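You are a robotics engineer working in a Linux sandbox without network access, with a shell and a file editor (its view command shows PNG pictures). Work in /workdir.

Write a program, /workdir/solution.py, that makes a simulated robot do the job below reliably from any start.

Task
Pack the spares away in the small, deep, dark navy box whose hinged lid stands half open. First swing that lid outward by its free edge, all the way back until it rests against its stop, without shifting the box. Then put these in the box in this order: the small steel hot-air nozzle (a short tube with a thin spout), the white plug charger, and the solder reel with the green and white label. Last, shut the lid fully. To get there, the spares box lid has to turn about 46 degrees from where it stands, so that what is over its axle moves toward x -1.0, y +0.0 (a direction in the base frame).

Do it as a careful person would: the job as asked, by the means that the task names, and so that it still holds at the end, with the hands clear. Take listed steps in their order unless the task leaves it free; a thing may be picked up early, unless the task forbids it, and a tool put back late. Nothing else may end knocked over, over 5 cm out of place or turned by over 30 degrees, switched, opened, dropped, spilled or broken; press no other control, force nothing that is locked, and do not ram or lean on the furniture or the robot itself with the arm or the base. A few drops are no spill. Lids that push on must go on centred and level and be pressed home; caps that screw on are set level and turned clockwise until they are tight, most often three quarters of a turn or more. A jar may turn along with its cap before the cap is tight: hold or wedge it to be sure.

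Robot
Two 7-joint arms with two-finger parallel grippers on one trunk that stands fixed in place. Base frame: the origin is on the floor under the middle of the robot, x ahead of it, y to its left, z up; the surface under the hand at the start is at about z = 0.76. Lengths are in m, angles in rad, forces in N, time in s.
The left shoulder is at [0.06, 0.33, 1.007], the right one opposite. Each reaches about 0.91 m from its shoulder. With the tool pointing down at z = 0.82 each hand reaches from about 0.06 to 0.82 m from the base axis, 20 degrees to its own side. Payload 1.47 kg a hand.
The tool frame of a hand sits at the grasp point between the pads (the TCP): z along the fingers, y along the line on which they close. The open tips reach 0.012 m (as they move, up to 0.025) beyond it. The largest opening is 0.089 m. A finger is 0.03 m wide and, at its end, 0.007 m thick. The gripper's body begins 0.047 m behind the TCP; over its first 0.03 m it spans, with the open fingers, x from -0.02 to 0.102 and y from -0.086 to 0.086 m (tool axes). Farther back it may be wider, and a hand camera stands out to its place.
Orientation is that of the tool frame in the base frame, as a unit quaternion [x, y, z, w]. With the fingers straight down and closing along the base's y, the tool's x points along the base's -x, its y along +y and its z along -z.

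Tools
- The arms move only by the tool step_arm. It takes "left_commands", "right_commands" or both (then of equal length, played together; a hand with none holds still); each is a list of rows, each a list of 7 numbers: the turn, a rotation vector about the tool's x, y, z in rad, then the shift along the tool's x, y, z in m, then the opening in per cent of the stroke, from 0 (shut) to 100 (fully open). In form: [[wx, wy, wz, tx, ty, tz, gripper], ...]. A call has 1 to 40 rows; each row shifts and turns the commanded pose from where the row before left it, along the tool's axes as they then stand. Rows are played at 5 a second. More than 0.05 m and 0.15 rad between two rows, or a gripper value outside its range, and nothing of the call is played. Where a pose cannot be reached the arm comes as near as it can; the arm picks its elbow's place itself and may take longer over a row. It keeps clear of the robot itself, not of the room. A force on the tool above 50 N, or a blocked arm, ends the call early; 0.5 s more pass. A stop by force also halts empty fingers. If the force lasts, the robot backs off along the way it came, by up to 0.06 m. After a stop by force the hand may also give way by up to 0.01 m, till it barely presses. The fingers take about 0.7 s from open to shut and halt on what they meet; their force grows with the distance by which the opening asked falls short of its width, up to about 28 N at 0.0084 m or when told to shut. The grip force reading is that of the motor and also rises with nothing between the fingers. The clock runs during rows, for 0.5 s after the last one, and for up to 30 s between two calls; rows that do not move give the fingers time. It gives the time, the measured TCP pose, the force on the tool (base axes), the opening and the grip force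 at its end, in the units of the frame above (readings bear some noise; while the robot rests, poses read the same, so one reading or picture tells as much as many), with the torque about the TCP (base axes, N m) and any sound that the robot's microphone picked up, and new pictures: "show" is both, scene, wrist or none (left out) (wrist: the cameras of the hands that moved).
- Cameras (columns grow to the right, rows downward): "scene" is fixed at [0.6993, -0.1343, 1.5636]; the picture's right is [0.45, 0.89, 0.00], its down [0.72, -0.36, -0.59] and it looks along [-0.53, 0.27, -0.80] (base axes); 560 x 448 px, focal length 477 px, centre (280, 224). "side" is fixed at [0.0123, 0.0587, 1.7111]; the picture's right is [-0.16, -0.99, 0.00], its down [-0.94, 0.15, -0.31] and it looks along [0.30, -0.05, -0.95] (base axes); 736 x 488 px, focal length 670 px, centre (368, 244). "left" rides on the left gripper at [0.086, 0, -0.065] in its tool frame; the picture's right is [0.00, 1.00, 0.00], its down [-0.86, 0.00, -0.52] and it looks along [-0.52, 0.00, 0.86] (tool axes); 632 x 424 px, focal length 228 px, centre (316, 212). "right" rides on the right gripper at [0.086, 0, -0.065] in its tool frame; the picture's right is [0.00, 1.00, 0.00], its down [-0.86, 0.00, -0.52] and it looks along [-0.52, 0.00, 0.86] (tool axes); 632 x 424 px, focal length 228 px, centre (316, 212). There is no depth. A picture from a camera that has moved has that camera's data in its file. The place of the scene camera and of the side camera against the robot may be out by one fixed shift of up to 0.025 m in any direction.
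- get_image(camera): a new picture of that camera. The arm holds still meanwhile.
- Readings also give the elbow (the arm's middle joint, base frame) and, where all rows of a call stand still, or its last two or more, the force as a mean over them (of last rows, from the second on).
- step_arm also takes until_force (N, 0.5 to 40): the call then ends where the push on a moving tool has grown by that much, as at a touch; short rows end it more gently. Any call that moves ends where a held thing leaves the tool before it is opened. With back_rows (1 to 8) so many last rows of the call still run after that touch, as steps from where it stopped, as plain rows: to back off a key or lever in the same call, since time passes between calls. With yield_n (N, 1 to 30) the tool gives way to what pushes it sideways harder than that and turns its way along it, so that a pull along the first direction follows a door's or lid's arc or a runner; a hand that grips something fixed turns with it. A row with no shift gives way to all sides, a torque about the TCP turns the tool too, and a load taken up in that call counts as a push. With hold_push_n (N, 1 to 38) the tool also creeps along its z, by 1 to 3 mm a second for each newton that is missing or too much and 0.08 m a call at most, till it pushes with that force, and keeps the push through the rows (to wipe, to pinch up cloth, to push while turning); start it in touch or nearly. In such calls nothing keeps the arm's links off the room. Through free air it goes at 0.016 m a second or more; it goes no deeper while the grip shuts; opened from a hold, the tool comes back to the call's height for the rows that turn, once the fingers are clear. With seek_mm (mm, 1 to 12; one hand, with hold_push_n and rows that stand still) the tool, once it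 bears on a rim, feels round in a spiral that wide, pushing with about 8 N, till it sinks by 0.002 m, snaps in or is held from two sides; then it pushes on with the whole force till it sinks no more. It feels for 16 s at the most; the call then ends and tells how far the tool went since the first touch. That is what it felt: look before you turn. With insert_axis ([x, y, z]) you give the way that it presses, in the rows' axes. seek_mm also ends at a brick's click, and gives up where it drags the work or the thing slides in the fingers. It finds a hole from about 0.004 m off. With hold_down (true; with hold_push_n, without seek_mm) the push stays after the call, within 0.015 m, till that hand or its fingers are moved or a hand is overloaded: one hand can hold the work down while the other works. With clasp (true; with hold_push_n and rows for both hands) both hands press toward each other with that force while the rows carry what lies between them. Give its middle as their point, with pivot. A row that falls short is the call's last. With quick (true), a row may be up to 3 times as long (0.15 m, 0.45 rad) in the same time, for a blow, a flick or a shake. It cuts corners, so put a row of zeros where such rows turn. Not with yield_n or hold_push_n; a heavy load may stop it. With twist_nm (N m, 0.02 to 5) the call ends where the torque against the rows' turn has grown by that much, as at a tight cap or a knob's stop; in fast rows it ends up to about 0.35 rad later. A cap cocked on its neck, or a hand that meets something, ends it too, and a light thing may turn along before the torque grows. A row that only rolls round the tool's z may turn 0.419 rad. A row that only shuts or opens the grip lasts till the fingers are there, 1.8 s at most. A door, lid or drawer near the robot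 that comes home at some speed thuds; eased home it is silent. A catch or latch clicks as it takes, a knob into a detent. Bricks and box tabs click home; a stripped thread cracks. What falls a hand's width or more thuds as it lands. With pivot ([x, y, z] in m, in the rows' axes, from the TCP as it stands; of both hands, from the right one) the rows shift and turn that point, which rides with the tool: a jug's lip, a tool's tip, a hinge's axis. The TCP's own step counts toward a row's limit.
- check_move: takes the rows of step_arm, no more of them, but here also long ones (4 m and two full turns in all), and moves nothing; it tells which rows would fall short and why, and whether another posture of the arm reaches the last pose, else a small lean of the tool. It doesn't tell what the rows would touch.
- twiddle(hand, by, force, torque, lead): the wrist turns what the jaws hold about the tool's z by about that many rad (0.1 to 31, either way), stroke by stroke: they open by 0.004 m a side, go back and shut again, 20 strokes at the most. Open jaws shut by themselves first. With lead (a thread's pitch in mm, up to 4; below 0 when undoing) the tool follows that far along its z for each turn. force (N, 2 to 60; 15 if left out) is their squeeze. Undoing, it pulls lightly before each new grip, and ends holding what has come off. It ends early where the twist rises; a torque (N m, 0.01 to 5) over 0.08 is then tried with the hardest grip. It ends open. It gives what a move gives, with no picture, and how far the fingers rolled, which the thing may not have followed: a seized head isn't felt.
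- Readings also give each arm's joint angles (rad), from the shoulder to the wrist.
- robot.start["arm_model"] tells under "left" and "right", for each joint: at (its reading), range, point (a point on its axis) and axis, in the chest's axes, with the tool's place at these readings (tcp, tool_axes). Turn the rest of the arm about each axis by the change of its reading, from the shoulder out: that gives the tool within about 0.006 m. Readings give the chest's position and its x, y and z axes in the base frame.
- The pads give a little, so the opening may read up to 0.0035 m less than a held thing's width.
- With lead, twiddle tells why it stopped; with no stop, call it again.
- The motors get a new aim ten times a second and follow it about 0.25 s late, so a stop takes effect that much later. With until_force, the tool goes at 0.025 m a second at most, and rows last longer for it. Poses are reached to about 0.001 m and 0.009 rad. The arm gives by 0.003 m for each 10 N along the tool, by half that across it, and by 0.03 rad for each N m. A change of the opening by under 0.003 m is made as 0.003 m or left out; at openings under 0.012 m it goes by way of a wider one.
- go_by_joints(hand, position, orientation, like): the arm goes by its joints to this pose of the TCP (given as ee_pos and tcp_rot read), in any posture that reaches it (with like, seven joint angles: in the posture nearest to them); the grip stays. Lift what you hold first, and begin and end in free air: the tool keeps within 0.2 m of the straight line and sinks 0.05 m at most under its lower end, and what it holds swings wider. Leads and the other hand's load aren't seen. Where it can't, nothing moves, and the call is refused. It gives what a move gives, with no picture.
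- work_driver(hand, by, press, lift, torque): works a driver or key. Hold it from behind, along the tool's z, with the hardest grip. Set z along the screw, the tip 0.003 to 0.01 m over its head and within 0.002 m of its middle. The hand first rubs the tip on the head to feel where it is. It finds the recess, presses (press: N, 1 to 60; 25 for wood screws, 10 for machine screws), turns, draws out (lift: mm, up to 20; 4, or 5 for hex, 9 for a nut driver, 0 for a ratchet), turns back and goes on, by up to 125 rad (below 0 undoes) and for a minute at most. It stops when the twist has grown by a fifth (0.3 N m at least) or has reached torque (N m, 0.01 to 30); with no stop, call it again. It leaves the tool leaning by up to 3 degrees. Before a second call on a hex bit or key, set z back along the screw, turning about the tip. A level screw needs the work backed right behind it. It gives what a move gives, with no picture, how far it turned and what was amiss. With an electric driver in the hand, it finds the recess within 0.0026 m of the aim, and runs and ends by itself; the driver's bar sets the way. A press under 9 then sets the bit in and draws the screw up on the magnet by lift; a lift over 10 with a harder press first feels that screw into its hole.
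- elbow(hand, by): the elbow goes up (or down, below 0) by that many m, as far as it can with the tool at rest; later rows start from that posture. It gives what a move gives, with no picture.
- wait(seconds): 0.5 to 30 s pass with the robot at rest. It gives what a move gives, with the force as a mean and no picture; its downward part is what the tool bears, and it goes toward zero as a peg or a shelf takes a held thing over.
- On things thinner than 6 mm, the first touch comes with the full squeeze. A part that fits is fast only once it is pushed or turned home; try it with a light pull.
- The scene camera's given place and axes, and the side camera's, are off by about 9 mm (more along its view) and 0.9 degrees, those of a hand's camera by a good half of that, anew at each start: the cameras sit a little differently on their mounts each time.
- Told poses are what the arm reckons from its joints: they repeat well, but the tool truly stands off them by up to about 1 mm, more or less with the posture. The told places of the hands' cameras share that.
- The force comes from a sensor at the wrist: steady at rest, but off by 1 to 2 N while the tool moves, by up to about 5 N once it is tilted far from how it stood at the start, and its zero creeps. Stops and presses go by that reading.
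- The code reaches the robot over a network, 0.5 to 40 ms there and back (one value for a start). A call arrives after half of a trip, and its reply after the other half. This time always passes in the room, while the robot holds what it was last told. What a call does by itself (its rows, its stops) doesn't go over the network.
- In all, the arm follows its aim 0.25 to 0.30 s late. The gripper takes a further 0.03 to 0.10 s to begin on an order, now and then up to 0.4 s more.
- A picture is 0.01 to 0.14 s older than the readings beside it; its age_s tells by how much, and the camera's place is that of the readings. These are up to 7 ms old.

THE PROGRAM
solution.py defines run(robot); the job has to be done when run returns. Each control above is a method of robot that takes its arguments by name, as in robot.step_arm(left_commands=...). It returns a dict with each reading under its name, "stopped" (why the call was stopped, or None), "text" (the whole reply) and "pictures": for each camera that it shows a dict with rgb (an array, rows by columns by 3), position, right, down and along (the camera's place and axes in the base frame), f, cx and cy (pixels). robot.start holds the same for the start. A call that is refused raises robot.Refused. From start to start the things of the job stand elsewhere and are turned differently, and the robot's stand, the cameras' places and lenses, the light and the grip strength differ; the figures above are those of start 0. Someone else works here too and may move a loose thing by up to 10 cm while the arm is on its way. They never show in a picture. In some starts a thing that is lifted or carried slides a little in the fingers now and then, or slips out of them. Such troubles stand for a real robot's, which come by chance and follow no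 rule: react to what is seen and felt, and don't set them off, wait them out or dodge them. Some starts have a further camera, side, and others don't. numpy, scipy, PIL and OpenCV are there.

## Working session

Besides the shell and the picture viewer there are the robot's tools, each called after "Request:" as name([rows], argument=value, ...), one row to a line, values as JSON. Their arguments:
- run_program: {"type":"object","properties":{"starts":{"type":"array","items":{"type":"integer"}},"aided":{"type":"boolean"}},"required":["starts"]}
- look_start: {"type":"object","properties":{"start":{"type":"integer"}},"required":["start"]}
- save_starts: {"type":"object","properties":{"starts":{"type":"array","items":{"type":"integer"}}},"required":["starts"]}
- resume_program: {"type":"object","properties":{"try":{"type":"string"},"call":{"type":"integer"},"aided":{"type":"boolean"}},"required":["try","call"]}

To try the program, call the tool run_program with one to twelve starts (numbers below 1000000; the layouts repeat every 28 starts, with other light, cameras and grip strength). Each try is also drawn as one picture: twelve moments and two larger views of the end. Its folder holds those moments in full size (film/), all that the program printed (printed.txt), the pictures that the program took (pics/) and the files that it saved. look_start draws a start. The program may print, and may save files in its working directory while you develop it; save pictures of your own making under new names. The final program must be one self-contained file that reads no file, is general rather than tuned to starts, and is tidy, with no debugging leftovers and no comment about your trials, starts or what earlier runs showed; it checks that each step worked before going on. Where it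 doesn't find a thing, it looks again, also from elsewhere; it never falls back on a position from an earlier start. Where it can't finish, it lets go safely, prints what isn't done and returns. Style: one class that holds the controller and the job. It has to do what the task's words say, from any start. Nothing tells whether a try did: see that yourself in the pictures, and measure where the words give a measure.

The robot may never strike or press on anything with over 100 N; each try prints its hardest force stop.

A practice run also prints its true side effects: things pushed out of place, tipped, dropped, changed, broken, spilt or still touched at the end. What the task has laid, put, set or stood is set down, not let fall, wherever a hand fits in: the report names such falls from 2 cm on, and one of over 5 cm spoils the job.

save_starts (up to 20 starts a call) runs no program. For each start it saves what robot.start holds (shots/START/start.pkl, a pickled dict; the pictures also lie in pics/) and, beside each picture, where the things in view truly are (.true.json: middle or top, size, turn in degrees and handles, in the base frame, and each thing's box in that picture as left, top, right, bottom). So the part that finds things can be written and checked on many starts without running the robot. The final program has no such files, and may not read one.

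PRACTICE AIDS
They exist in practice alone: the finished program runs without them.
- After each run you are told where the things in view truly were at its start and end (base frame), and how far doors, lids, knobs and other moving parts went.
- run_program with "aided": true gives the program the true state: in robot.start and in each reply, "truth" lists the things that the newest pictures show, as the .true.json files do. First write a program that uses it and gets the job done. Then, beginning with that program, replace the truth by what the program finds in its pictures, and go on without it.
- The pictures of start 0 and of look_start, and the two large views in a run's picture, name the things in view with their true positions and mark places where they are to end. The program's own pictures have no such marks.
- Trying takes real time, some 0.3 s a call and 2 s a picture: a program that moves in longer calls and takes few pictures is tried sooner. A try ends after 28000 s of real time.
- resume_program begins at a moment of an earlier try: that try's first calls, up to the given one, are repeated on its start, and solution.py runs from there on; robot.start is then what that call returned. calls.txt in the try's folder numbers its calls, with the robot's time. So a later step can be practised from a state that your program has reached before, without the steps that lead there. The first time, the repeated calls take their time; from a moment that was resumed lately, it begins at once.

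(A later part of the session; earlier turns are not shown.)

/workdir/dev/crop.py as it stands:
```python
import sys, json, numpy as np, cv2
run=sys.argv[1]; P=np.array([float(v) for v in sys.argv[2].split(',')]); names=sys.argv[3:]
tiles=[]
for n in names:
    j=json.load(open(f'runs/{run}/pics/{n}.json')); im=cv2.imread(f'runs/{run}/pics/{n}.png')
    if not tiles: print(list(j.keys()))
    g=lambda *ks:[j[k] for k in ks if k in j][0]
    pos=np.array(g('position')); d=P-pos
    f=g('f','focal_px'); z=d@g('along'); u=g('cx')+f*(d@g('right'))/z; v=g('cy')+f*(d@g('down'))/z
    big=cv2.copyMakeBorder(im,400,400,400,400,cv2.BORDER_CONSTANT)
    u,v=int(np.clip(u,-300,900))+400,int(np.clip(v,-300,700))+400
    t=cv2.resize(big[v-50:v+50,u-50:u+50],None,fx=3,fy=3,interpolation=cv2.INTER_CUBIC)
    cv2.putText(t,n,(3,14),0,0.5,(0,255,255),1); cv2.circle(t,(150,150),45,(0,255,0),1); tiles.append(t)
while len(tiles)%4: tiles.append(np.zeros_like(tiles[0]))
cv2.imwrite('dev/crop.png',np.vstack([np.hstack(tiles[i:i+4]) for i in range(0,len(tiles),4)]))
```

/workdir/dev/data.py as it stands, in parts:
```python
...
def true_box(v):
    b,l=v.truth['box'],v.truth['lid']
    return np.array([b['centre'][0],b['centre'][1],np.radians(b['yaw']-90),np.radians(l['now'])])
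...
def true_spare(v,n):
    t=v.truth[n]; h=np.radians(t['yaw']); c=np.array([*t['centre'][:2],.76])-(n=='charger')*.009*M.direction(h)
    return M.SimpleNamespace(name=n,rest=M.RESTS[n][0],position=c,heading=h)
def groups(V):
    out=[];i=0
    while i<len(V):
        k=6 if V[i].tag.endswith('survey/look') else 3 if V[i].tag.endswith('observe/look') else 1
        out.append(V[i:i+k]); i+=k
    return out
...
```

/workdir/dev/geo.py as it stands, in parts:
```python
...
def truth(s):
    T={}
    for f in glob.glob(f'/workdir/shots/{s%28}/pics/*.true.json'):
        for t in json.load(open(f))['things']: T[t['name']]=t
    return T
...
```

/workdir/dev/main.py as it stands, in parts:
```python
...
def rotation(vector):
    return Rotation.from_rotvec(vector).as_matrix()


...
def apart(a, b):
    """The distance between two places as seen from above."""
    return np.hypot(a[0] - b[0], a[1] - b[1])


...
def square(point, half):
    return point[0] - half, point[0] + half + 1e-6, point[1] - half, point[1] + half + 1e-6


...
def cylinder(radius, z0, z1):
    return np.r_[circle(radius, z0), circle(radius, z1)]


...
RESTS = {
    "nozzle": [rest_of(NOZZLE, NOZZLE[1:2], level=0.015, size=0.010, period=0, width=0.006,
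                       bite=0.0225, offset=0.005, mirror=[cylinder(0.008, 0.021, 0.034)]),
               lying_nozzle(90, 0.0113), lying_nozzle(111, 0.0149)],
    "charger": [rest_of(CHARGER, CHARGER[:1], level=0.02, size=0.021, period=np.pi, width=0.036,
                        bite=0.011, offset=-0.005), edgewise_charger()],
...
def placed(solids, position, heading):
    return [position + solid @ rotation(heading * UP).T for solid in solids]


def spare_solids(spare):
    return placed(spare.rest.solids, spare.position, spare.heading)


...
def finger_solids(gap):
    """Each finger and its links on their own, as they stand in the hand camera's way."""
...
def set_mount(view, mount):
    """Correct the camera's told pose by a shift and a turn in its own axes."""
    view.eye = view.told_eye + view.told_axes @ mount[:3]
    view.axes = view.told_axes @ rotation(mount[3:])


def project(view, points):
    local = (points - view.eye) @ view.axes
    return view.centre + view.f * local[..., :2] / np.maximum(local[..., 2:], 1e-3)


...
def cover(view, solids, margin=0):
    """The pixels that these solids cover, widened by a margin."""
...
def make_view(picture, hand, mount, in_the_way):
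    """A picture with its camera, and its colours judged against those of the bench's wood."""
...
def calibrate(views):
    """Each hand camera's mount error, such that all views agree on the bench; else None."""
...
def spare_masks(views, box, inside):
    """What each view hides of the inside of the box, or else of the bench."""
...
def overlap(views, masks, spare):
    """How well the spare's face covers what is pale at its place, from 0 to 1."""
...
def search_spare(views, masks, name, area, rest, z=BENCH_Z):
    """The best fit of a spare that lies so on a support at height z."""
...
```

```bash
cd /workdir; sed -n 1,175p src/b_vision.py | cut -c1-110
```

```text
# ---------------------------------------------------------------- views

def blur(image, sigma):
    return cv2.GaussianBlur(image, (0, 0), sigma)


def ramp(value, low, high):
    return np.clip((value - low) / (high - low), 0, 1)


def set_mount(view, mount):
    """Correct the camera's told pose by a shift and a turn in its own axes."""
    view.eye = view.told_eye + view.told_axes @ mount[:3]
    view.axes = view.told_axes @ rotation(mount[3:])


def project(view, points):
    local = (points - view.eye) @ view.axes
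    return view.centre + view.f * local[..., :2] / np.maximum(local[..., 2:], 1e-3)


def cast(view, pixels, z):
    flat = (pixels - view.centre) / view.f
    rays = np.concatenate([flat, np.ones_like(flat[..., :1])], -1) @ view.axes.T
    return view.eye + rays * (z - view.eye[2]) / rays[..., 2:]


def sample(image, pixels, outside=np.nan):
    count = pixels.size // 2
    rows = np.pad(pixels.reshape(-1, 2).astype(np.float32), ((0, 1024 - count % 1024), (0, 0)))
    values = cv2.remap(image, rows.reshape(-1, 1024, 2), None, cv2.INTER_LINEAR,
                       borderMode=cv2.BORDER_CONSTANT, borderValue=(outside,) * 4)
    return values.reshape(-1, *image.shape[2:])[:count].reshape(pixels.shape[:-1] + image.shape[2:])


def cover(view, solids, margin=0):
    """The pixels that these solids cover, widened by a margin."""
    mask = np.zeros(view.pale.shape, np.uint8)
    for solid in solids:
        corners = np.round(8 * project(view, solid)).astype(np.int32)
        cv2.fillConvexPoly(mask, cv2.convexHull(corners), 1, shift=3)
    return cv2.dilate(mask, np.ones((2 * margin + 1,) * 2, np.uint8))


def make_view(picture, hand, mount, in_the_way):
    """A picture with its camera, and its colours judged against those of the bench's wood."""
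    view = SimpleNamespace(
        hand=hand, in_the_way=in_the_way, f=picture["f"],
        centre=np.array([picture["cx"], picture["cy"]]) - 0.5,
        told_eye=np.array(picture["position"], float),
        told_axes=Rotation.from_matrix(
            np.c_[picture["right"], picture["down"], picture["along"]]).as_matrix())
    set_mount(view, mount)
    rgb = picture["rgb"].astype(np.float32)
    smooth = blur(rgb, 0.6) + 4
    bench = sample(smooth, project(view, grid(BENCH_AREA, 0.005, BENCH_Z)), 1).reshape(-1, 3)
    bench = bench[bench[:, 0] >= min(70, bench[:, 0].max())]
    warmth = bench[:, 0] / bench[:, 2]
    wood = np.median(bench[warmth >= np.percentile(warmth, 50)], axis=0)
    red, green, blue = np.moveaxis(np.log(smooth / wood), 2, 0)
    view.tone = red + green
    view.grey = blue - red
    view.linear = blur((rgb[..., 0] / wood[0]) ** 2.2, 0.4)
    view.glint = ramp((blur(rgb[..., 0], 0.8) - blur(rgb[..., 0], 3)) / wood[0], 0, 0.2)
    view.light = ramp(red, -1.0, -0.5)
    view.wood = view.light * ramp(view.grey, 0.3, 0.2)
    view.pale = ramp(view.grey, 0.12, 0.38) * ramp(view.grey, 0.95, 0.75) * ramp(blue, -0.8, -0.4)
    view.white = view.pale * ramp(blue, 0.2, 0.5)
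    view.green = view.pale * ramp(green - (red + blue) / 2, 0.15, 0.35)
    view.purple = ramp(blue - green, 0.6, 0.8) * ramp(blue, -1.3, -0.9)
    return view


def hand_mask(view):
    return cover(view, view.in_the_way, 3)


def gather(views, masks, colour, points):
    """One row per view of a colour's strength at these points; NaN where it doesn't show them."""
    return np.array([sample(np.where(mask, np.float32("nan"), getattr(view, colour)),
                            project(view, points)) for view, mask in zip(views, masks)])


def mean_seen(values, axis=0):
    return np.nansum(values, axis) / np.maximum(np.isfinite(values).sum(axis), 1)


# ---------------------------------------------------------------- calibration

def peak_offset(left, middle, right):
    return 0.5 * (left - right) / (left - 2 * middle + right - 1e-12)


def match_bench(views, reach):
    """For each pair of views, pairs of pixels that show the same spot of the bench's grain."""
    cell, half = 0.0015, 12
    plane, wide = grid(BENCH_AREA, cell, BENCH_Z), half + reach
    grain, usable = [], []
    for view in views:
        pixels = project(view, plane)
        tone = sample(view.tone, pixels, 0)
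        wood = blur(sample(view.wood, pixels, 0), 1.5) > 0.6
        wood &= np.linalg.norm(plane - view.eye, axis=2) < 0.62
        wood = cv2.erode(wood.astype(np.uint8), np.ones((2 * half + 5,) * 2, np.uint8))
        usable.append(np.pad(wood[wide:-wide, wide:-wide], wide))
        grain.append(blur(tone, 1.0) - blur(tone, 6))
    matches = []
    for a, b in itertools.combinations(range(len(views)), 2):
        spots = cv2.goodFeaturesToTrack(grain[a], 60, 0.03, 12, mask=usable[a] & usable[b],
                                        blockSize=15)
        pairs = []
        for j, i in [] if spots is None else spots[:, 0].astype(int):
            score = cv2.matchTemplate(grain[b][i - wide:i + wide + 1, j - wide:j + wide + 1],
                                      grain[a][i - half:i + half + 1, j - half:j + half + 1],
                                      cv2.TM_CCOEFF_NORMED)
            di, dj = np.unravel_index(score.argmax(), score.shape)
            if score.max() > 0.7 and 0 < di < 2 * reach and 0 < dj < 2 * reach:
                shift = np.array([di - reach + peak_offset(*score[di - 1:di + 2, dj]),
                                  dj - reach + peak_offset(*score[di, dj - 1:dj + 2]), 0])
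                pairs.append([project(views[a], plane[i, j]),
                              project(views[b], plane[i, j] + cell * shift)])
        if pairs:
            matches.append((views[a], views[b], np.array(pairs)))
    return matches


def match_misses(matches, snap):
    """How far the rays of each match pass each other, on the bench or on the table around it.

    Without snap a match may also lie between the two levels, though it is drawn to the bench.
    """
    high, low = (np.concatenate([cast(a, pairs[:, 0], z) - cast(b, pairs[:, 1], z)
                                 for a, b, pairs in matches])[:, :2] for z in (BENCH_Z, TABLE_Z))
    step = low - high
    share = np.clip(-(high * step).sum(1) / (step ** 2).sum(1), 0, 1)[:, None]
    return high + step * (share.round() if snap else 0.85 * share)


def calibrate(views):
    """Each hand camera's mount error, such that all views agree on the bench; else None."""
    spread = np.array([[0.004] * 3 + [0.008] * 3] * 2 + [[0.0005] * 3 + [0.001] * 3] * len(views))

    def misses(x):
        errors = x.reshape(-1, 6) * spread
        for view, own in zip(views, errors[2:]):
            set_mount(view, errors[list(SIDE).index(view.hand)] + own)
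        return match_misses(matches, snap)

    def cost(x):
        miss = misses(x) / tolerance
        return np.r_[(0.7 * miss / (1 + (miss ** 2).sum(1, keepdims=True)) ** 0.4).ravel(), x]

    x = np.zeros(spread.size)
    for reach, tolerance, snap in ((20, 0.002, False), (11, 0.0007, True)):
        matches = match_bench(views, reach)
        if len(matches) < len(views):
            return None
        x = least_squares(cost, x, ftol=1e-4).x
        miss = np.median(np.linalg.norm(misses(x), axis=1))
    return dict(zip(SIDE, x.reshape(-1, 6) * spread)) if miss < 0.0015 else None


# ---------------------------------------------------------------- fitting outlines

def outline(view, mask, solids):
    """Points on the solids' unhidden outline, as weights of their corners, with outward normals."""
    first = np.cumsum([0, *map(len, solids)])
    weights, normals = [np.zeros((0, first[-1]))], [np.zeros((0, 2))]
    for k, solid in enumerate(solids):
        corners = project(view, solid).astype(np.float32)
        hull = cv2.convexHull(corners, returnPoints=False)[:, 0]
        hidden = mask | cover(view, solids[:k] + solids[k + 1:])
        for a, b in zip(hull, np.roll(hull, -1)):
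            edge = corners[b] - corners[a]
```

```bash
cd /workdir; ls dev; cat dev/hook.py | head -70
```

```text
__pycache__
base.py
boxerr.py
build.sh
cal005.pkl
carries.pkl
crop.png
crop.py
data.py
e1.py
e10.py
e11.py
e2.py
e3.py
e4.py
e5.py
e6.py
e7.py
e8.py
e9.py
ed.py
exp.sh
geo.py
hook.py
kin.py
main.py
moments.pkl
moments.py
mont.py
o.png
rep.py
room.pkl
slips.py
story.py
summ.py
t_alarm.py
t_box.py
t_cal.py
t_cal2.py
t_cal3.py
t_carry0.py
t_carry1.py
t_carry2.py
t_dbg.py
t_dbg2.py
t_dims.py
t_fall2.py
t_fall3.py
t_fall4.py
t_fall5.py
t_fall6.py
t_fall7.py
t_fall8.py
t_fallen.py
t_false.py
t_fp.py
t_items0.py
t_items1.py
t_items2.py
t_items3.py
t_lid.py
t_look.py
t_lying.py
t_noz.py
t_place.py
t_plan.py
t_plan2.py
t_rand.py
t_reel.py
t_room.py
t_vis.py
vis.py
x_106.py
x_drop.py
x_lose.py
x_resume.py
x_tmp.py
import pickle,time,numpy as np,traceback
import sys,copy
def snap():
    f=sys._getframe()
    while f:
        p=f.f_locals.get('self')
        if type(p).__name__=='SparesPacker':
            return dict(box=copy.deepcopy(p.box),spares={k:(v.position.copy(),v.heading,getattr(v,'score',0)) for k,v in p.spares.items()},packed=copy.deepcopy(p.packed),held=p.held and copy.deepcopy(p.held.solids),mounts=p.mounts)
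        f=f.f_back
class Logger:
    def __init__(s,robot):
        s._r=robot; s.start=robot.start; s.Refused=robot.Refused; s.calls=[]; s.f=open('trace.txt','w')
    def __getattr__(s,n):
        def call(**kw):
            try: out=getattr(s._r,n)(**kw)
            except s.Refused as e: s.f.write('REFUSED %s %s\n'%(n,str(e)[:300])); raise
            s.calls.append((n,kw,out)); out['snap']=snap()
            fn=[f.name for f in traceback.extract_stack()[:-1] if f.filename.endswith('solution.py') and f.name not in('run','attempt','<lambda>','play')]
            if n=='wait': s.f.write('%d t%.1f %s\n'%(len(s.calls),out['time_s'],'/'.join(fn)+'/wait'))
            elif n!='get_image':
                h=kw.get('hand') or [k for k in kw if k.endswith('_commands')][0].split('_')[0]
                s.f.write('%d t%.1f %s %s n%d %s gap %.4f F%s q%s el%.2f %s%s\n'%(len(s.calls),out['time_s'],'/'.join(fn),h,len(kw.get(h+'_commands',[])),out[h+'_ee_pos'],out[h+'_finger_gap'],out[h+'_wrist_force'],np.round(out[h+'_joint angles'],1).tolist(),out[h+'_elbow'][2],(out['stopped'] or '')[:110],[l for l in out['text'].split('\n') if 'heard' in l or 'out of reach' in l] or ''))
            else:
                T=[(t['name'][-8:],t['centre'],t.get('now',t.get('yaw')),t.get('tilt')) for t in out.get('truth',[]) if t['name'] in('spares box lid','navy spares box','spare hot-air nozzle','plug charger','solder reel')]
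                s.f.write('%d PIC %s %s\n'%(len(s.calls),'/'.join(fn),T))
            s.f.flush(); return out
        return call
def logged(run,robot):
    L=Logger(robot); said=set()
    def say(*a):
        t=' '.join(map(str,a)); L.f.write('# '+t+'\n')
        if t not in said and not t.startswith('Done'): print(t[:160])
        said.add(t)
    run.__globals__['print']=say
    try: run(L)
    finally: pickle.dump((L.start,L.calls),open('calls.pkl','wb'))
class Refused(Exception): pass
class Replay:
        s.start,s.calls=pickle.load(open(path,'rb')); s.i=0; s.Refused=Refused
    def __getattr__(s,n):
        def call(**kw):
            m,k,out=s.calls[s.i]; s.i+=1
            if m!=n: raise KeyboardInterrupt('replay differs at %d'%s.i)
            return out
        return call
```

```bash
cd /workdir
cat dev/data.py | head -60; cat dev/t_fall8.py | head -50; sed -n 175,297p src/b_vision.py | grep -n "def \|\"\"\"" ; grep -n "def spare_edges" -A22 src/b_vision.py; grep -n "def contrast" -A12 src/b_vision.py; grep -n "^Rest\|^RESTS\|def rest" -A30 src/a_models.py | sed -n 1,75p
```

```text
"""load views (with truth) from a run's calls.pkl"""
import sys,pickle,os,numpy as np,cv2
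sys.path.insert(0,'/workdir/dev')
import main as M
NM={'spare hot-air nozzle':'nozzle','plug charger':'charger','solder reel':'reel','navy spares box':'box','spares box lid':'lid'}
def load(run):
    run=run if '/' in run else '/workdir/runs/'+run
    start,calls=pickle.load(open(run+'/calls.pkl','rb'))
    tags={int(l.split()[0]):l.split()[2] for l in open(run+'/trace.txt') if l[0].isdigit() and len(l.split())>2}
    state=start; out=[]; known={}
    for i,(n,kw,o) in enumerate(calls,1):
        if n!='get_image': state=o; continue
        h=kw['camera']
        pos=np.array(state[h+'_ee_pos']); ax=M.Rotation.from_quat(state[h+'_tcp_rot']).as_matrix()
        sol=[pos+s@ax.T for s in M.finger_solids(state[h+'_finger_gap'])]
        v=M.make_view(o['pictures'][h],h,np.zeros(6),sol); v.rgb=o['pictures'][h]['rgb']; v.n=i; v.tag=tags[i]; v.tcp=pos; v.tool=ax; v.gap=state[h+'_finger_gap']
        for t in o.get('truth',[]):
            if t['name'] in NM: known[NM[t['name']]]=t
        v.truth=dict(known); out.append(v)
    cp=run+'/mounts.pkl'
    if os.path.exists(cp): m=pickle.load(open(cp,'rb'))
    else:
        m=M.calibrate(out[:6]); pickle.dump(m,open(cp,'wb'))
    for v in out: M.set_mount(v,m[v.hand])
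    return out
def true_box(v):
    b,l=v.truth['box'],v.truth['lid']
    return np.array([b['centre'][0],b['centre'][1],np.radians(b['yaw']-90),np.radians(l['now'])])
def draw(v,solids=(),col=(0,255,0),img=None,k=1):
    img=cv2.resize(v.rgb,None,fx=k,fy=k,interpolation=cv2.INTER_CUBIC) if img is None else img
    for s in solids:
        p=(M.project(v,s)+0.5)*k-0.5; cv2.polylines(img,[cv2.convexHull(np.round(p*8).astype(np.int32))],True,col,1,cv2.LINE_AA,3)
    return img
def sheet(imgs,cols,path):
    h,w=imgs[0].shape[:2]; imgs=[cv2.resize(i,(w,h)) for i in imgs]
    while len(imgs)%cols: imgs.append(np.zeros_like(imgs[0]))
    cv2.imwrite(path,np.vstack([np.hstack(imgs[i:i+cols]) for i in range(0,len(imgs),cols)])[...,::-1])
def true_spare(v,n):
    t=v.truth[n]; h=np.radians(t['yaw']); c=np.array([*t['centre'][:2],.76])-(n=='charger')*.009*M.direction(h)
    return M.SimpleNamespace(name=n,rest=M.RESTS[n][0],position=c,heading=h)
def groups(V):
    out=[];i=0
    while i<len(V):
        k=6 if V[i].tag.endswith('survey/look') else 3 if V[i].tag.endswith('observe/look') else 1
        out.append(V[i:i+k]); i+=k
    return out
def ref_mounts(d,V=None):
    """mounts from bench grain of many views + true box edges"""
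    cp=d+'/ref.pkl'
    if os.path.exists(cp): return pickle.load(open(cp,'rb'))
    V=V or load(d); vs=V[:6]
    for h in M.SIDE:
        o=[v for v in V[6:] if v.hand==h and 'put_away' not in v.tag and 'shut' not in v.tag]
        vs+=[v for v in o if 'pick' in v.tag and v.tcp[2]>.9][:3]+[v for v in o if 'observe' in v.tag][:3]+[v for v in o if v.tcp[2]<.9][:2]
    m=pickle.load(open(d+'/mounts.pkl','rb')); x=np.r_[m['left'],m['right']]; sp=np.array(([.004]*3+[.008]*3)*2)
    def setm(x):
        for v in vs: M.set_mount(v,x[:6] if v.hand=='left' else x[6:])
    for reach in (8,4,3):
        setm(x); mt=M.match_bench(vs,11); E=[]
        for v in vs:
from data import *
import itertools,multiprocessing as mp
cv2.setNumThreads(1)
CASES=[('019_start29',57),('019_start32',66),('019_start32',111),('020_start32',31),('020_start32',131),('020_start32',151),('021_start29',31),('017_start13',41),('017_start13',87),('016_start25',106),('019_start29',131),('020_start32',195),('021_start29',89)]
G=[]
for run,n in CASES:
    V=load(run); k=[i for i,v in enumerate(V) if v.n==n][0]; vs=V[k-2:k+1]; v=vs[-1]; masks=M.spare_masks(vs,true_box(v),False)
    for m in('charger','reel'): masks=[a|M.cover(w,M.spare_solids(true_spare(v,m)),3) for w,a in zip(vs,masks)]
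    G.append((vs,masks,v.truth['nozzle']))
def job(a):
    o=[]
    for vs,masks,t in G:
        if a is None: rests=M.RESTS['nozzle'][:1]
        else:
            r,cut,x0,x1=a; g=M.cylinder(r,x0,x1); g=g[g[:,0]<cut]; rests=[]
            for k,(tilt,h) in enumerate(((90,.0113),(111,.0149))):
                R=M.RESTS['nozzle'][1+k]; rests.append(R._replace(face=[M.tipped([g],[0,tilt,0],h*M.UP)[0],R.face[1]]))
        F=[M.search_spare(vs,masks,'nozzle',M.square(t['centre'],.025),r,.76) for r in rests]
        S=[.3*f.score+M.overlap(vs,masks,f) for f in F]; f=F[np.argmax(S)]
        c=f.position+.0165*M.direction(f.heading)*(a is not None)
        o.append('%d%s'%(100*max(S),'!' if M.apart(c,t['centre'])>.004 else ' '))
    return str(a).ljust(28)+' '.join(o)
if __name__=='__main__':
    print('\n'.join(mp.Pool(2).map(job,[None,(.011,-.003,0,.013),(.011,-.006,0,.013),(.011,-.006,0,.015),(.010,-.003,0,.014),(.009,0.001,0,.014),(.010,-.003,.001,.016)])))
17:def find_edges(image, is_edge, pixels, normals, reach):
18:    """The sharpest fitting step along each normal, and whether there is one."""
32:def box_edges(view, pixels, normals, reach):
33:    """Edges of the box; against a dark ground there is no telling."""
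40:def spare_edges(view, pixels, normals, reach):
41:    """Edges of a spare, whose colour bleeds out a little; against glare there is no telling."""
47:def fit_outline(views, masks, solids_at, edges_of, guess, scale, reaches):
48:    """Parameters that lay the solids' outline on the edges, and a tally of the outline's points."""
49:    def misses(x):
70:def contrast(inside, around, radius, near, far):
71:    """Means of one map over a disc and of another over a ring, about every cell."""
77:def fit_box(views, guess):
78:    """The box near the guess, with the share and the count of outline points that agree."""
85:def best_box(fits):
89:def box_has_moved(views, box, tolerance):
90:    """Whether the views show enough of the box's place, and the box not in it."""
99:def search_box(views):
100:    """The best fit at the largest patch that is dark in all views and has wood around it."""
103:    def darkness(points):
214:def spare_edges(view, pixels, normals, reach):
215-    """Edges of a spare, whose colour bleeds out a little; against glare there is no telling."""
216-    edges, found = find_edges(view.pale, lambda inner, outer: inner - outer > 0.35,
217-                              pixels, normals, reach)
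218-    return edges - 0.6 * normals, found, sample(view.pale, pixels + 3 * normals, 0) > 0.5
219-
220-
221-def fit_outline(views, masks, solids_at, edges_of, guess, scale, reaches):
222-    """Parameters that lay the solids' outline on the edges, and a tally of the outline's points."""
223-    def misses(x):
224-        corners = np.concatenate(solids_at(x))
225-        return np.concatenate([((project(view, weights @ corners) - edges) * normals).sum(1)
226-                               for view, weights, normals, edges in found_edges])
227-
228-    x = np.array(guess, float)
229-    for reach in reaches:
230-        solids, found_edges, total, blind = solids_at(x), [], 0, 0
231-        for view, mask in zip(views, masks):
232-            weights, normals = outline(view, mask, solids)
233-            pixels = project(view, weights @ np.concatenate(solids))
234-            edges, found, no_telling = edges_of(view, pixels, normals, reach)
235-            found_edges.append((view, weights[found], normals[found], edges[found]))
236-            total, blind = total + len(found), blind + (no_telling & ~found).sum()
244:def contrast(inside, around, radius, near, far):
245-    """Means of one map over a disc and of another over a ring, about every cell."""
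246-    distance = np.hypot(*np.mgrid[-int(far):int(far) + 1, -int(far):int(far) + 1])
247-    disc, ring = distance <= radius, (distance >= near) & (distance <= far)
248-    return cv2.filter2D(inside, -1, disc / disc.sum()), cv2.filter2D(around, -1, ring / ring.sum())
249-
250-
251-def fit_box(views, guess):
252-    """The box near the guess, with the share and the count of outline points that agree."""
253-    box, tally = fit_outline(views, [hand_mask(view) for view in views], box_solids, box_edges,
254-                             guess, [0.001, 0.001, 0.02, 0.01], (10, 5, 3))
255-    possible = -0.1 < box[3] < LID_STOP + 0.1
256-    return box, possible * tally.agreeing / max(tally.total - tally.blind, 1), tally.agreeing
141:def rest_of(solids, face, level, size, period, width, bite, offset=0.0, mirror=(), fallen=False):
142-    """A way in which a spare can lie, with its origin under the place to grip."""
143-    return SimpleNamespace(
144-        solids=solids,  # its shape
145-        face=face,      # the solids that look pale from above, the main one first
146-        level=level,    # the height of that face
147-        size=size,      # about its radius
148-        period=period,  # the turn after which it looks the same; 0 if round, else gripped along y
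149-        width=width,    # the jaws' gap on it
150-        bite=bite,      # how high the finger tips hold it
151-        offset=offset,  # how far it sits toward the camera's side of the pads
152-        mirror=mirror,  # room in which polished steel shows no edges of its own
153-        fallen=fallen)  # whether it has to be stood up first; its top then points along x
154-
155-
156-def tipped(solids, degrees, shift):
157-    return [solid @ rotation(np.radians(degrees)).T + shift for solid in solids]
158-
159-
160-NOZZLE = [cylinder(0.011, 0, 0.012), np.r_[circle(0.011, 0.012), circle(0.003, 0.021)],
161-          cylinder(0.003, 0.021, 0.034)]
162-CHARGER = [slab(-0.0215, 0.0215, 0.0175, 0, 0.0235, 0.003),
163-           *(slab(0.022, 0.041, 0.002, 0.010, 0.014, 0) + [0, y, 0] for y in (-0.0095, 0.0095))]
164-REEL = [cylinder(0.015, 0.002, 0.022), cylinder(0.0225, 0, 0.002), cylinder(0.0225, 0.022, 0.024)]
165-
166-
167-def lying_nozzle(tilt, height):
168-    """Only the top of the tube looks pale, as its flanks and its end mirror the bench."""
169-    tube, neck = cylinder(0.011, 0, 0.0135), cylinder(0.006, 0.015, 0.019)
170-    *solids, gleam, neck = tipped([*NOZZLE, tube[tube[:, 0] < -0.006], neck],
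171-                                  [0, tilt, 0], height * UP)
--
192:RESTS = {
193-    "nozzle": [rest_of(NOZZLE, NOZZLE[1:2], level=0.015, size=0.010, period=0, width=0.006,
194-                       bite=0.0225, offset=0.005, mirror=[cylinder(0.008, 0.021, 0.034)]),
195-               lying_nozzle(90, 0.0113), lying_nozzle(111, 0.0149)],
196-    "charger": [rest_of(CHARGER, CHARGER[:1], level=0.02, size=0.021, period=np.pi, width=0.036,
197-                        bite=0.011, offset=-0.005), edgewise_charger()],
198-    "reel": [rest_of(REEL, REEL[1:], level=0.024, size=0.022, period=0, width=0.045,
199-                     bite=0.005, offset=-0.003), edgewise_reel()],
200-}
201-
202-
203-def placed(solids, position, heading):
204-    return [position + solid @ rotation(heading * UP).T for solid in solids]
205-
206-
207-def spare_solids(spare):
208-    return placed(spare.rest.solids, spare.position, spare.heading)
209-
210-
211-def spare_points(spare):
212-    return np.concatenate([along_ring(ring) for solid in spare_solids(spare)
213-                           for ring in np.split(solid, 2)])
214-
215-
216-# ---------------------------------------------------------------- the hand
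217-
218-def finger_profile(gap):
219-    """A finger's outer side as (y, z) in the tool frame, from the tip to the knuckle."""
220-    swing = np.arcsin((gap / 2 - 0.009) / 0.055)
221-    tip = 0.055 * np.cos(swing) - 0.030
222-    steps = ((0, 0), (0.007, 0), (0.013, 0.009), (0.013, 0.041), (0.029, 0.0565))
```

```bash
cd /workdir; cat > dev/pics.py <<'E'
"""views from the PNGs of any run (no calls.pkl needed)"""
import glob,json,os,pickle,sys,numpy as np,cv2
sys.path.insert(0,'/workdir/dev')
import main as M
CAM=np.array([[0,1,0],[-0.857,0,-0.515],[-0.515,0,0.857]]).T
def load(run,gaps=(0.089,0.03,0.0)):
    d='/workdir/runs/'+run; out=[]
    for f in sorted(glob.glob(d+'/pics/*.png')):
        n,h=os.path.basename(f)[:-4].split('_')
        if int(n)==0: continue
        j=json.load(open(f[:-4]+'.json')); j['rgb']=cv2.imread(f)[...,::-1].copy()
        ax=np.c_[j['right'],j['down'],j['along']]@CAM.T; pos=np.array(j['position'])-ax@[.086,0,-.065]
        v=M.make_view(j,h,np.zeros(6),[pos+s@ax.T for g in (gaps if len(out)>=6 else gaps[:1]) for s in M.finger_solids(g)])
        v.n=int(n); v.rgb=j['rgb']; v.tcp=pos; v.tool=ax; out.append(v)
    cp=d+'/mounts.pkl'
    if not os.path.exists(cp): pickle.dump(M.calibrate(out[:6]),open(cp,'wb'))
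    m=pickle.load(open(cp,'rb'))
    for v in out: M.set_mount(v,m[v.hand])
    return out
E
cat > dev/t_115.py <<'E'
from pics import *
V=load('047_start115'); N={v.n:v for v in V}
box=np.array([.459,-.039,np.radians(-74-90),np.radians(100)]); T=np.array([.653,.049,.748])
print(' '.join('%d(%.2f,%.2f,%.2f)'%(v.n,*v.tcp) for v in V if 140<v.n<235))
for ns in ((156,159,162),(176,179,182,186,190,193),(197,200,203),(207,210,213)):
    vs=[N[n] for n in ns]; masks=M.spare_masks(vs,box,False)
    for area in (M.square(T,.02),M.BENCH_AREA if len(ns)==6 else M.square(vs[0].tcp,.18)):
        row=[]
        for k,r in enumerate(M.RESTS['nozzle']):
            for z in (.76,.748):
                f=M.search_spare(vs,masks,'nozzle',area,r,z)
                row.append('%d/%.3f (%.3f,%.3f) s%.2f o%.2f'%(k,z,*f.position[:2],f.score,M.overlap(vs,masks,f)))
        print(ns,' | '.join(row))
tiles=[]
for n in (156,159,162,179,182,193):
    v=N[n]; u,w=M.project(v,T+[0,0,.015]).astype(int); c=lambda a:cv2.resize(cv2.copyMakeBorder(a,40,40,40,40,0)[w+10:w+70,u+10:u+70],None,fx=3,fy=3,interpolation=cv2.INTER_NEAREST)
    g=lambda a:np.dstack([np.clip(a*255,0,255).astype(np.uint8)]*3)
    tiles.append(np.vstack([c(v.rgb[...,::-1].copy()),c(g(v.pale)),c(g(v.grey))]))
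    print(n,'grey/tone at nozzle',np.round([v.grey[w-2:w+3,u-2:u+3].mean(),v.tone[w-2:w+3,u-2:u+3].mean()],2),'table',np.round([np.median(v.grey[max(w-20,0):w+20,u-20:u+20]),np.median(v.tone[max(w-20,0):w+20,u-20:u+20])],2))
cv2.imwrite('dev/o.png',np.hstack(tiles))
E
python dev/t_115.py
```

```text
145(0.46,-0.04,1.03) 148(0.46,-0.04,1.03) 151(0.46,-0.04,1.03) 156(0.55,0.10,1.03) 159(0.55,0.10,1.03) 162(0.55,0.10,1.03) 166(0.46,-0.04,1.03) 169(0.46,-0.04,1.03) 172(0.46,-0.04,1.03) 176(0.34,0.16,1.10) 179(0.48,-0.06,1.08) 182(0.58,0.10,1.08) 186(0.34,-0.16,1.10) 190(0.48,0.06,1.08) 193(0.58,-0.10,1.08) 197(0.61,0.02,1.03) 200(0.61,0.02,1.03) 203(0.61,0.02,1.03) 207(0.46,-0.04,1.03) 210(0.46,-0.04,1.03) 213(0.46,-0.04,1.03) 217(0.61,0.02,1.03) 220(0.61,0.02,1.03) 223(0.61,0.02,1.03) 227(0.46,-0.04,1.03) 230(0.46,-0.04,1.03) 233(0.46,-0.04,1.03)
(156, 159, 162) 0/0.760 (0.651,0.051) s0.53 o0.32 | 0/0.748 (0.652,0.050) s0.85 o0.35 | 1/0.760 (0.653,0.046) s0.43 o0.17 | 1/0.748 (0.647,0.039) s0.60 o0.20 | 2/0.760 (0.647,0.043) s0.49 o0.19 | 2/0.748 (0.647,0.042) s0.51 o0.21
(156, 159, 162) 0/0.760 (0.447,0.075) s0.61 o0.21 | 0/0.748 (0.652,0.050) s0.89 o0.35 | 1/0.760 (0.444,0.049) s0.76 o0.17 | 1/0.748 (0.445,0.083) s0.69 o0.16 | 2/0.760 (0.445,0.049) s0.71 o0.18 | 2/0.748 (0.446,0.046) s0.61 o0.16
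(176, 179, 182, 186, 190, 193) 0/0.760 (0.649,0.051) s0.42 o0.17 | 0/0.748 (0.652,0.049) s0.89 o0.29 | 1/0.760 (0.647,0.066) s0.19 o0.13 | 1/0.748 (0.649,0.044) s0.31 o0.13 | 2/0.760 (0.633,0.058) s0.37 o0.13 | 2/0.748 (0.632,0.047) s0.56 o0.18
(176, 179, 182, 186, 190, 193) 0/0.760 (0.357,-0.155) s0.45 o0.09 | 0/0.748 (0.652,0.049) s0.93 o0.29 | 1/0.760 (0.446,0.051) s0.82 o0.18 | 1/0.748 (0.414,0.084) s0.73 o0.11 | 2/0.760 (0.444,0.051) s0.78 o0.17 | 2/0.748 (0.632,0.048) s0.60 o0.17
(197, 200, 203) 0/0.760 (0.654,0.049) s0.54 o0.30 | 0/0.748 (0.654,0.048) s0.88 o0.37 | 1/0.760 (0.648,0.040) s0.26 o0.18 | 1/0.748 (0.650,0.040) s0.54 o0.20 | 2/0.760 (0.642,0.030) s0.36 o0.21 | 2/0.748 (0.656,0.041) s0.47 o0.23
(197, 200, 203) 0/0.760 (0.654,0.049) s0.52 o0.28 | 0/0.748 (0.653,0.048) s0.91 o0.37 | 1/0.760 (0.448,0.048) s0.72 o0.18 | 1/0.748 (0.446,0.048) s0.86 o0.18 | 2/0.760 (0.449,0.046) s0.67 o0.19 | 2/0.748 (0.448,0.046) s0.72 o0.18
(207, 210, 213) 0/0.760 (0.645,0.041) s0.48 o0.08 | 0/0.748 (0.651,0.048) s0.72 o0.09 | 1/0.760 (0.640,0.029) s0.38 o0.11 | 1/0.748 (0.638,0.047) s0.57 o0.08 | 2/0.760 (0.640,0.024) s0.58 o0.04 | 2/0.748 (0.645,0.030) s0.72 o0.03
(207, 210, 213) 0/0.760 (0.442,0.057) s0.43 o0.27 | 0/0.748 (0.439,0.059) s0.38 o0.26 | 1/0.760 (0.442,0.083) s0.89 o0.25 | 1/0.748 (0.452,0.057) s0.66 o0.23 | 2/0.760 (0.424,0.054) s0.65 o0.19 | 2/0.748 (0.455,0.058) s0.65 o0.23
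156 grey/tone at nozzle [ 0.43 -1.03] table [ 0.18 -0.66]
159 grey/tone at nozzle [ 0.46 -1.32] table [ 0.2  -1.09]
162 grey/tone at nozzle [ 0.48 -1.36] table [ 0.17 -1.03]
179 grey/tone at nozzle [ 0.41 -0.81] table [ 0.18 -0.9 ]
182 grey/tone at nozzle [ 0.45 -1.29] table [ 0.17 -1.01]
193 grey/tone at nozzle [ 0.44 -0.81] table [ 0.17 -0.99]
```

View /workdir/dev/o.png

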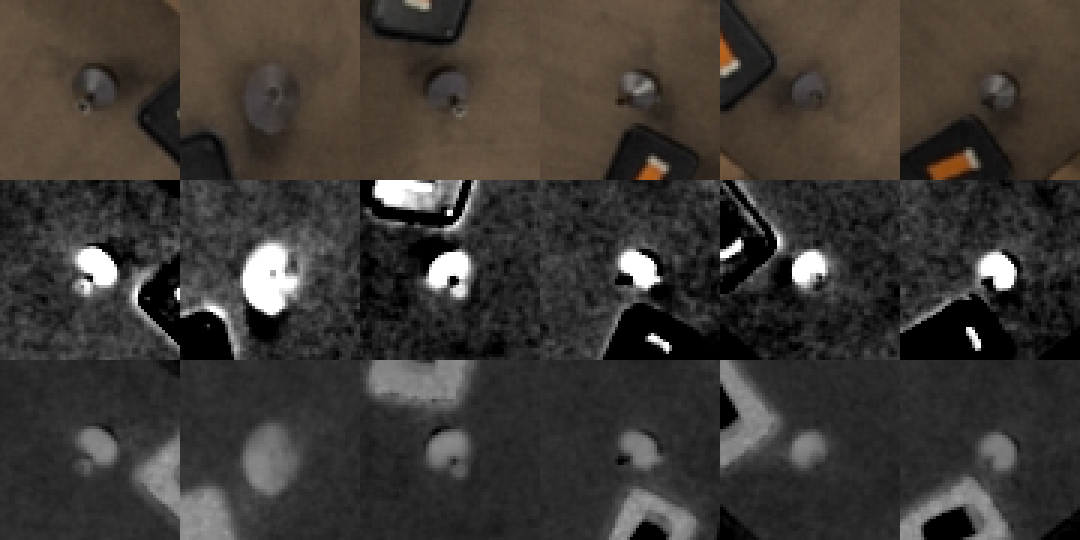

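```bash
cd /workdir; cat dev/t_fp.py; echo ----; cat dev/t_fall2.py; ls -d runs/*/calls.pkl | cut -d/ -f2 | cut -c1-3 | uniq -c | tr '\n' ' '; nproc
```

```text
from data import *
import glob,itertools,multiprocessing as mp
cv2.setNumThreads(1)
def job(d):
    V=load(d); out=[]
    G=[g for g in groups(V) if len(g)==3]
    for vs in G[1:4:2]:
        v=vs[0]; masks=M.spare_masks(vs,true_box(v),False)
        for n in M.RESTS:
            masks=[m|M.cover(w,M.spare_solids(true_spare(v,n)),4) for w,m in zip(vs,masks)]
        for n in M.RESTS:
            for k,(r,z) in enumerate(itertools.product(M.RESTS[n],(M.BENCH_Z,M.TABLE_Z))):
                f=M.search_spare(vs,masks,n,M.square(v.tcp,.18),r,z); out.append((n,k,f.score,M.overlap(vs,masks,f)))
    return out
if __name__=='__main__':
    R=sum(mp.Pool(2).map(job,sorted(glob.glob('/workdir/runs/01[23]*'))),[])
    for n in M.RESTS:
        for k in range(4):
            a=np.array([r[2:] for r in R if r[:2]==(n,k)]); o=np.argsort(-a.sum(1))[:4]
            print(n,k,len(a),' '.join('%.2f/%.2f'%tuple(a[i]) for i in o))
----
from data import *
import glob,time,itertools
crops=[]
for p in sys.argv[1:]:
 for d in sorted(glob.glob('/workdir/runs/'+p+'*')):
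    V=load(d)
    for k,v in enumerate(V[:-2]):
        if not all(w.tag.endswith('run2/observe/look') for w in V[k:k+3]): continue
        if k and V[k-1].tag.endswith('run2/observe/look'): continue
        vs=V[k:k+3]; box=true_box(v); masks=M.spare_masks(vs,box,False)
        for n in ('charger','reel','nozzle'):
            t=v.truth.get(n); t0=time.time(); masks0=masks
            fits=[M.search_spare(vs,masks,n,M.square(v.tcp,.18),r,z) for r,z in itertools.product(M.RESTS[n],(M.BENCH_Z,M.TABLE_Z))]
            b=max(fits,key=lambda f:f.score)
            if n=='charger': b.heading=M.turn_to_prongs(vs,masks,b)
            if b.score>.65: masks=[m|M.cover(w,M.spare_solids(b),3) for w,m in zip(vs,masks)]
            if M.apart(t['centre'],v.tcp)<.03:
                S=np.concatenate(M.spare_solids(b)); loc=np.concatenate(b.rest.solids); c=b.position+M.rotation(b.heading*M.UP)@((loc.min(0)+loc.max(0))/2)
                print(d[-7:],v.n,n[0],'t%d z%.3f'%(t.get('tilt',0),t['foot_top_z'][0]),' '.join('%.2f/%.2f'%(f.score,M.overlap(vs,masks0,f)) for f in fits),'->',int(np.argmax([f.score for f in fits])),'err%.1f'%(1e3*M.apart(c,t['centre'])),'%.1fs'%(time.time()-t0))
                if t.get('tilt',0)>10:
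                    w=vs[1]; im=draw(w,M.spare_solids(b),k=3); q=M.project(w,np.array(t['centre']))*3
                    crops.append(cv2.getRectSubPix(im,(168,168),tuple(map(float,q))))
if crops: sheet(crops,6,'/workdir/dev/o.png')
      1 009       8 010       4 011      12 012      12 013       4 014       4 016       1 017       1 018      12 019       1 020       1 021       1 022       1 023       1 024       1 025       1 026       1 027      12 028      12 029       4 030       2 031       1 033       6 040       1 043       1 044       6 045       4 046 2
```

```bash
cd /workdir; cat > dev/t_ov.py <<'E'
from data import *
import glob,itertools,multiprocessing as mp
cv2.setNumThreads(1)
def patches(vs,masks,f):
    face=M.placed(f.rest.face,f.position,f.heading); o=[]
    for v,m in zip(vs,masks):
        near=M.cover(v,face,12)>m; o.append((v.pale[near].astype(np.float16),M.cover(v,face)[near]))
    return o
def fits(vs,masks,n,area):
    out=[]
    for k,(r,z) in enumerate(itertools.product(M.RESTS[n],(M.BENCH_Z,M.TABLE_Z))):
        f=M.search_spare(vs,masks,n,area,r,z); loc=np.concatenate(r.solids)
        c=f.position+M.rotation(f.heading*M.UP)@((loc.min(0)+loc.max(0))/2)
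        out.append((k,c,f.score,patches(vs,masks,f)))
    return out
def job(d):
    out=[]
    try: V=load(d)
    except Exception as e: return out
    G=[g for g in groups(V) if len(g)==3 and all(k in g[-1].truth for k in('box','lid','nozzle','charger','reel'))]
    neg=0
    for vs in G:
        v=vs[-1]; box=true_box(v); base=M.spare_masks(vs,box,False)
        def hide(masks,n):
            c=np.array(v.truth[n]['centre']); r={'nozzle':.02,'charger':.04,'reel':.03}[n]
            return [m|M.cover(w,[M.cylinder(r,-.02,.02)+c],2) for w,m in zip(vs,masks)]
        for n in M.RESTS:
            t=v.truth[n]; c=np.array(t['centre'])
            if M.apart(c,v.tcp)<.05 and M.apart(c,box)>.06 and .74<c[2]<.8 and 'home_in' in v.tag:
                masks=base
                for m in {'charger':(),'reel':('charger',),'nozzle':('charger','reel')}[n]:
                    masks=[a|M.cover(w,M.spare_solids(true_spare(v,m)),3) for w,a in zip(vs,masks)] if v.truth[m].get('tilt',0)<10 else hide(masks,m)
                out.append(('T',d[-11:],v.n,n,t,fits(vs,masks,n,M.square(v.tcp,.18))))
        if neg<1 and (v.tcp[0]>.45 or vs is G[-1]):
            neg+=1; masks=base
            for n in M.RESTS: masks=hide(masks,n)
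            for n in M.RESTS: out.append(('F',d[-11:],v.n,n,None,fits(vs,masks,n,M.square(v.tcp+[.08,0,0],.18))))
    return out
if __name__=='__main__':
    D=[os.path.dirname(p) for p in sorted(glob.glob('/workdir/runs/0[1-4]*/calls.pkl')) if p.split('/')[3][:3]>='016']
    R=sum(mp.Pool(2).map(job,D,1),[]); pickle.dump(R,open('/workdir/dev/ov.pkl','wb')); print(len(R),sum(r[0]=='T' for r in R))
E
time timeout 570 python dev/t_ov.py
```

```text
real	9m30.015s
user	0m0.553s
sys	0m0.083s
```

```bash
cd /workdir; pkill -f t_ov.py; export OMP_NUM_THREADS=1 OPENBLAS_NUM_THREADS=1; time python dev/t_ov.py
```

```text
Still running in the background as job /tmp/bash_jobs.1000/3fede349b7dd (pid 11448).
```

```bash
cd /workdir; ls -la /tmp/bash_jobs.1000/3fede349b7dd; cat /tmp/bash_jobs.1000/3fede349b7dd/{stdout,stderr,rc}; ps aux | grep t_ov | head -5; ls -la dev/ov.pkl; md5sum solution.py bak/solution_047.py; free -m | head -2
```

```text
total 16
drwx------ 2 agent agent 4096 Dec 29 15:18 .
drwx------ 4 agent agent 4096 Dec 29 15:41 ..
-rw-r--r-- 1 agent agent    6 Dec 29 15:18 pid
-rw-r--r-- 1 agent agent    0 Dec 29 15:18 stderr
-rw-r--r-- 1 agent agent    0 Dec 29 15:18 stdout
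-rw-r--r-- 1 agent agent  313 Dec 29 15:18 waiter
agent    11564  0.0  0.0   4320  2696 ?        S    15:41   0:00 grep t_ov
541fdf0566a9fd458445199f5e3fce14  solution.py
541fdf0566a9fd458445199f5e3fce14  bak/solution_047.py
               total        used        free      shared  buff/cache   available
Mem:            3984        2010        2031          13         133        1974cat: /tmp/bash_jobs.1000/3fede349b7dd/rc: No such file or directory
ls: cannot access 'dev/ov.pkl': No such file or directory
```

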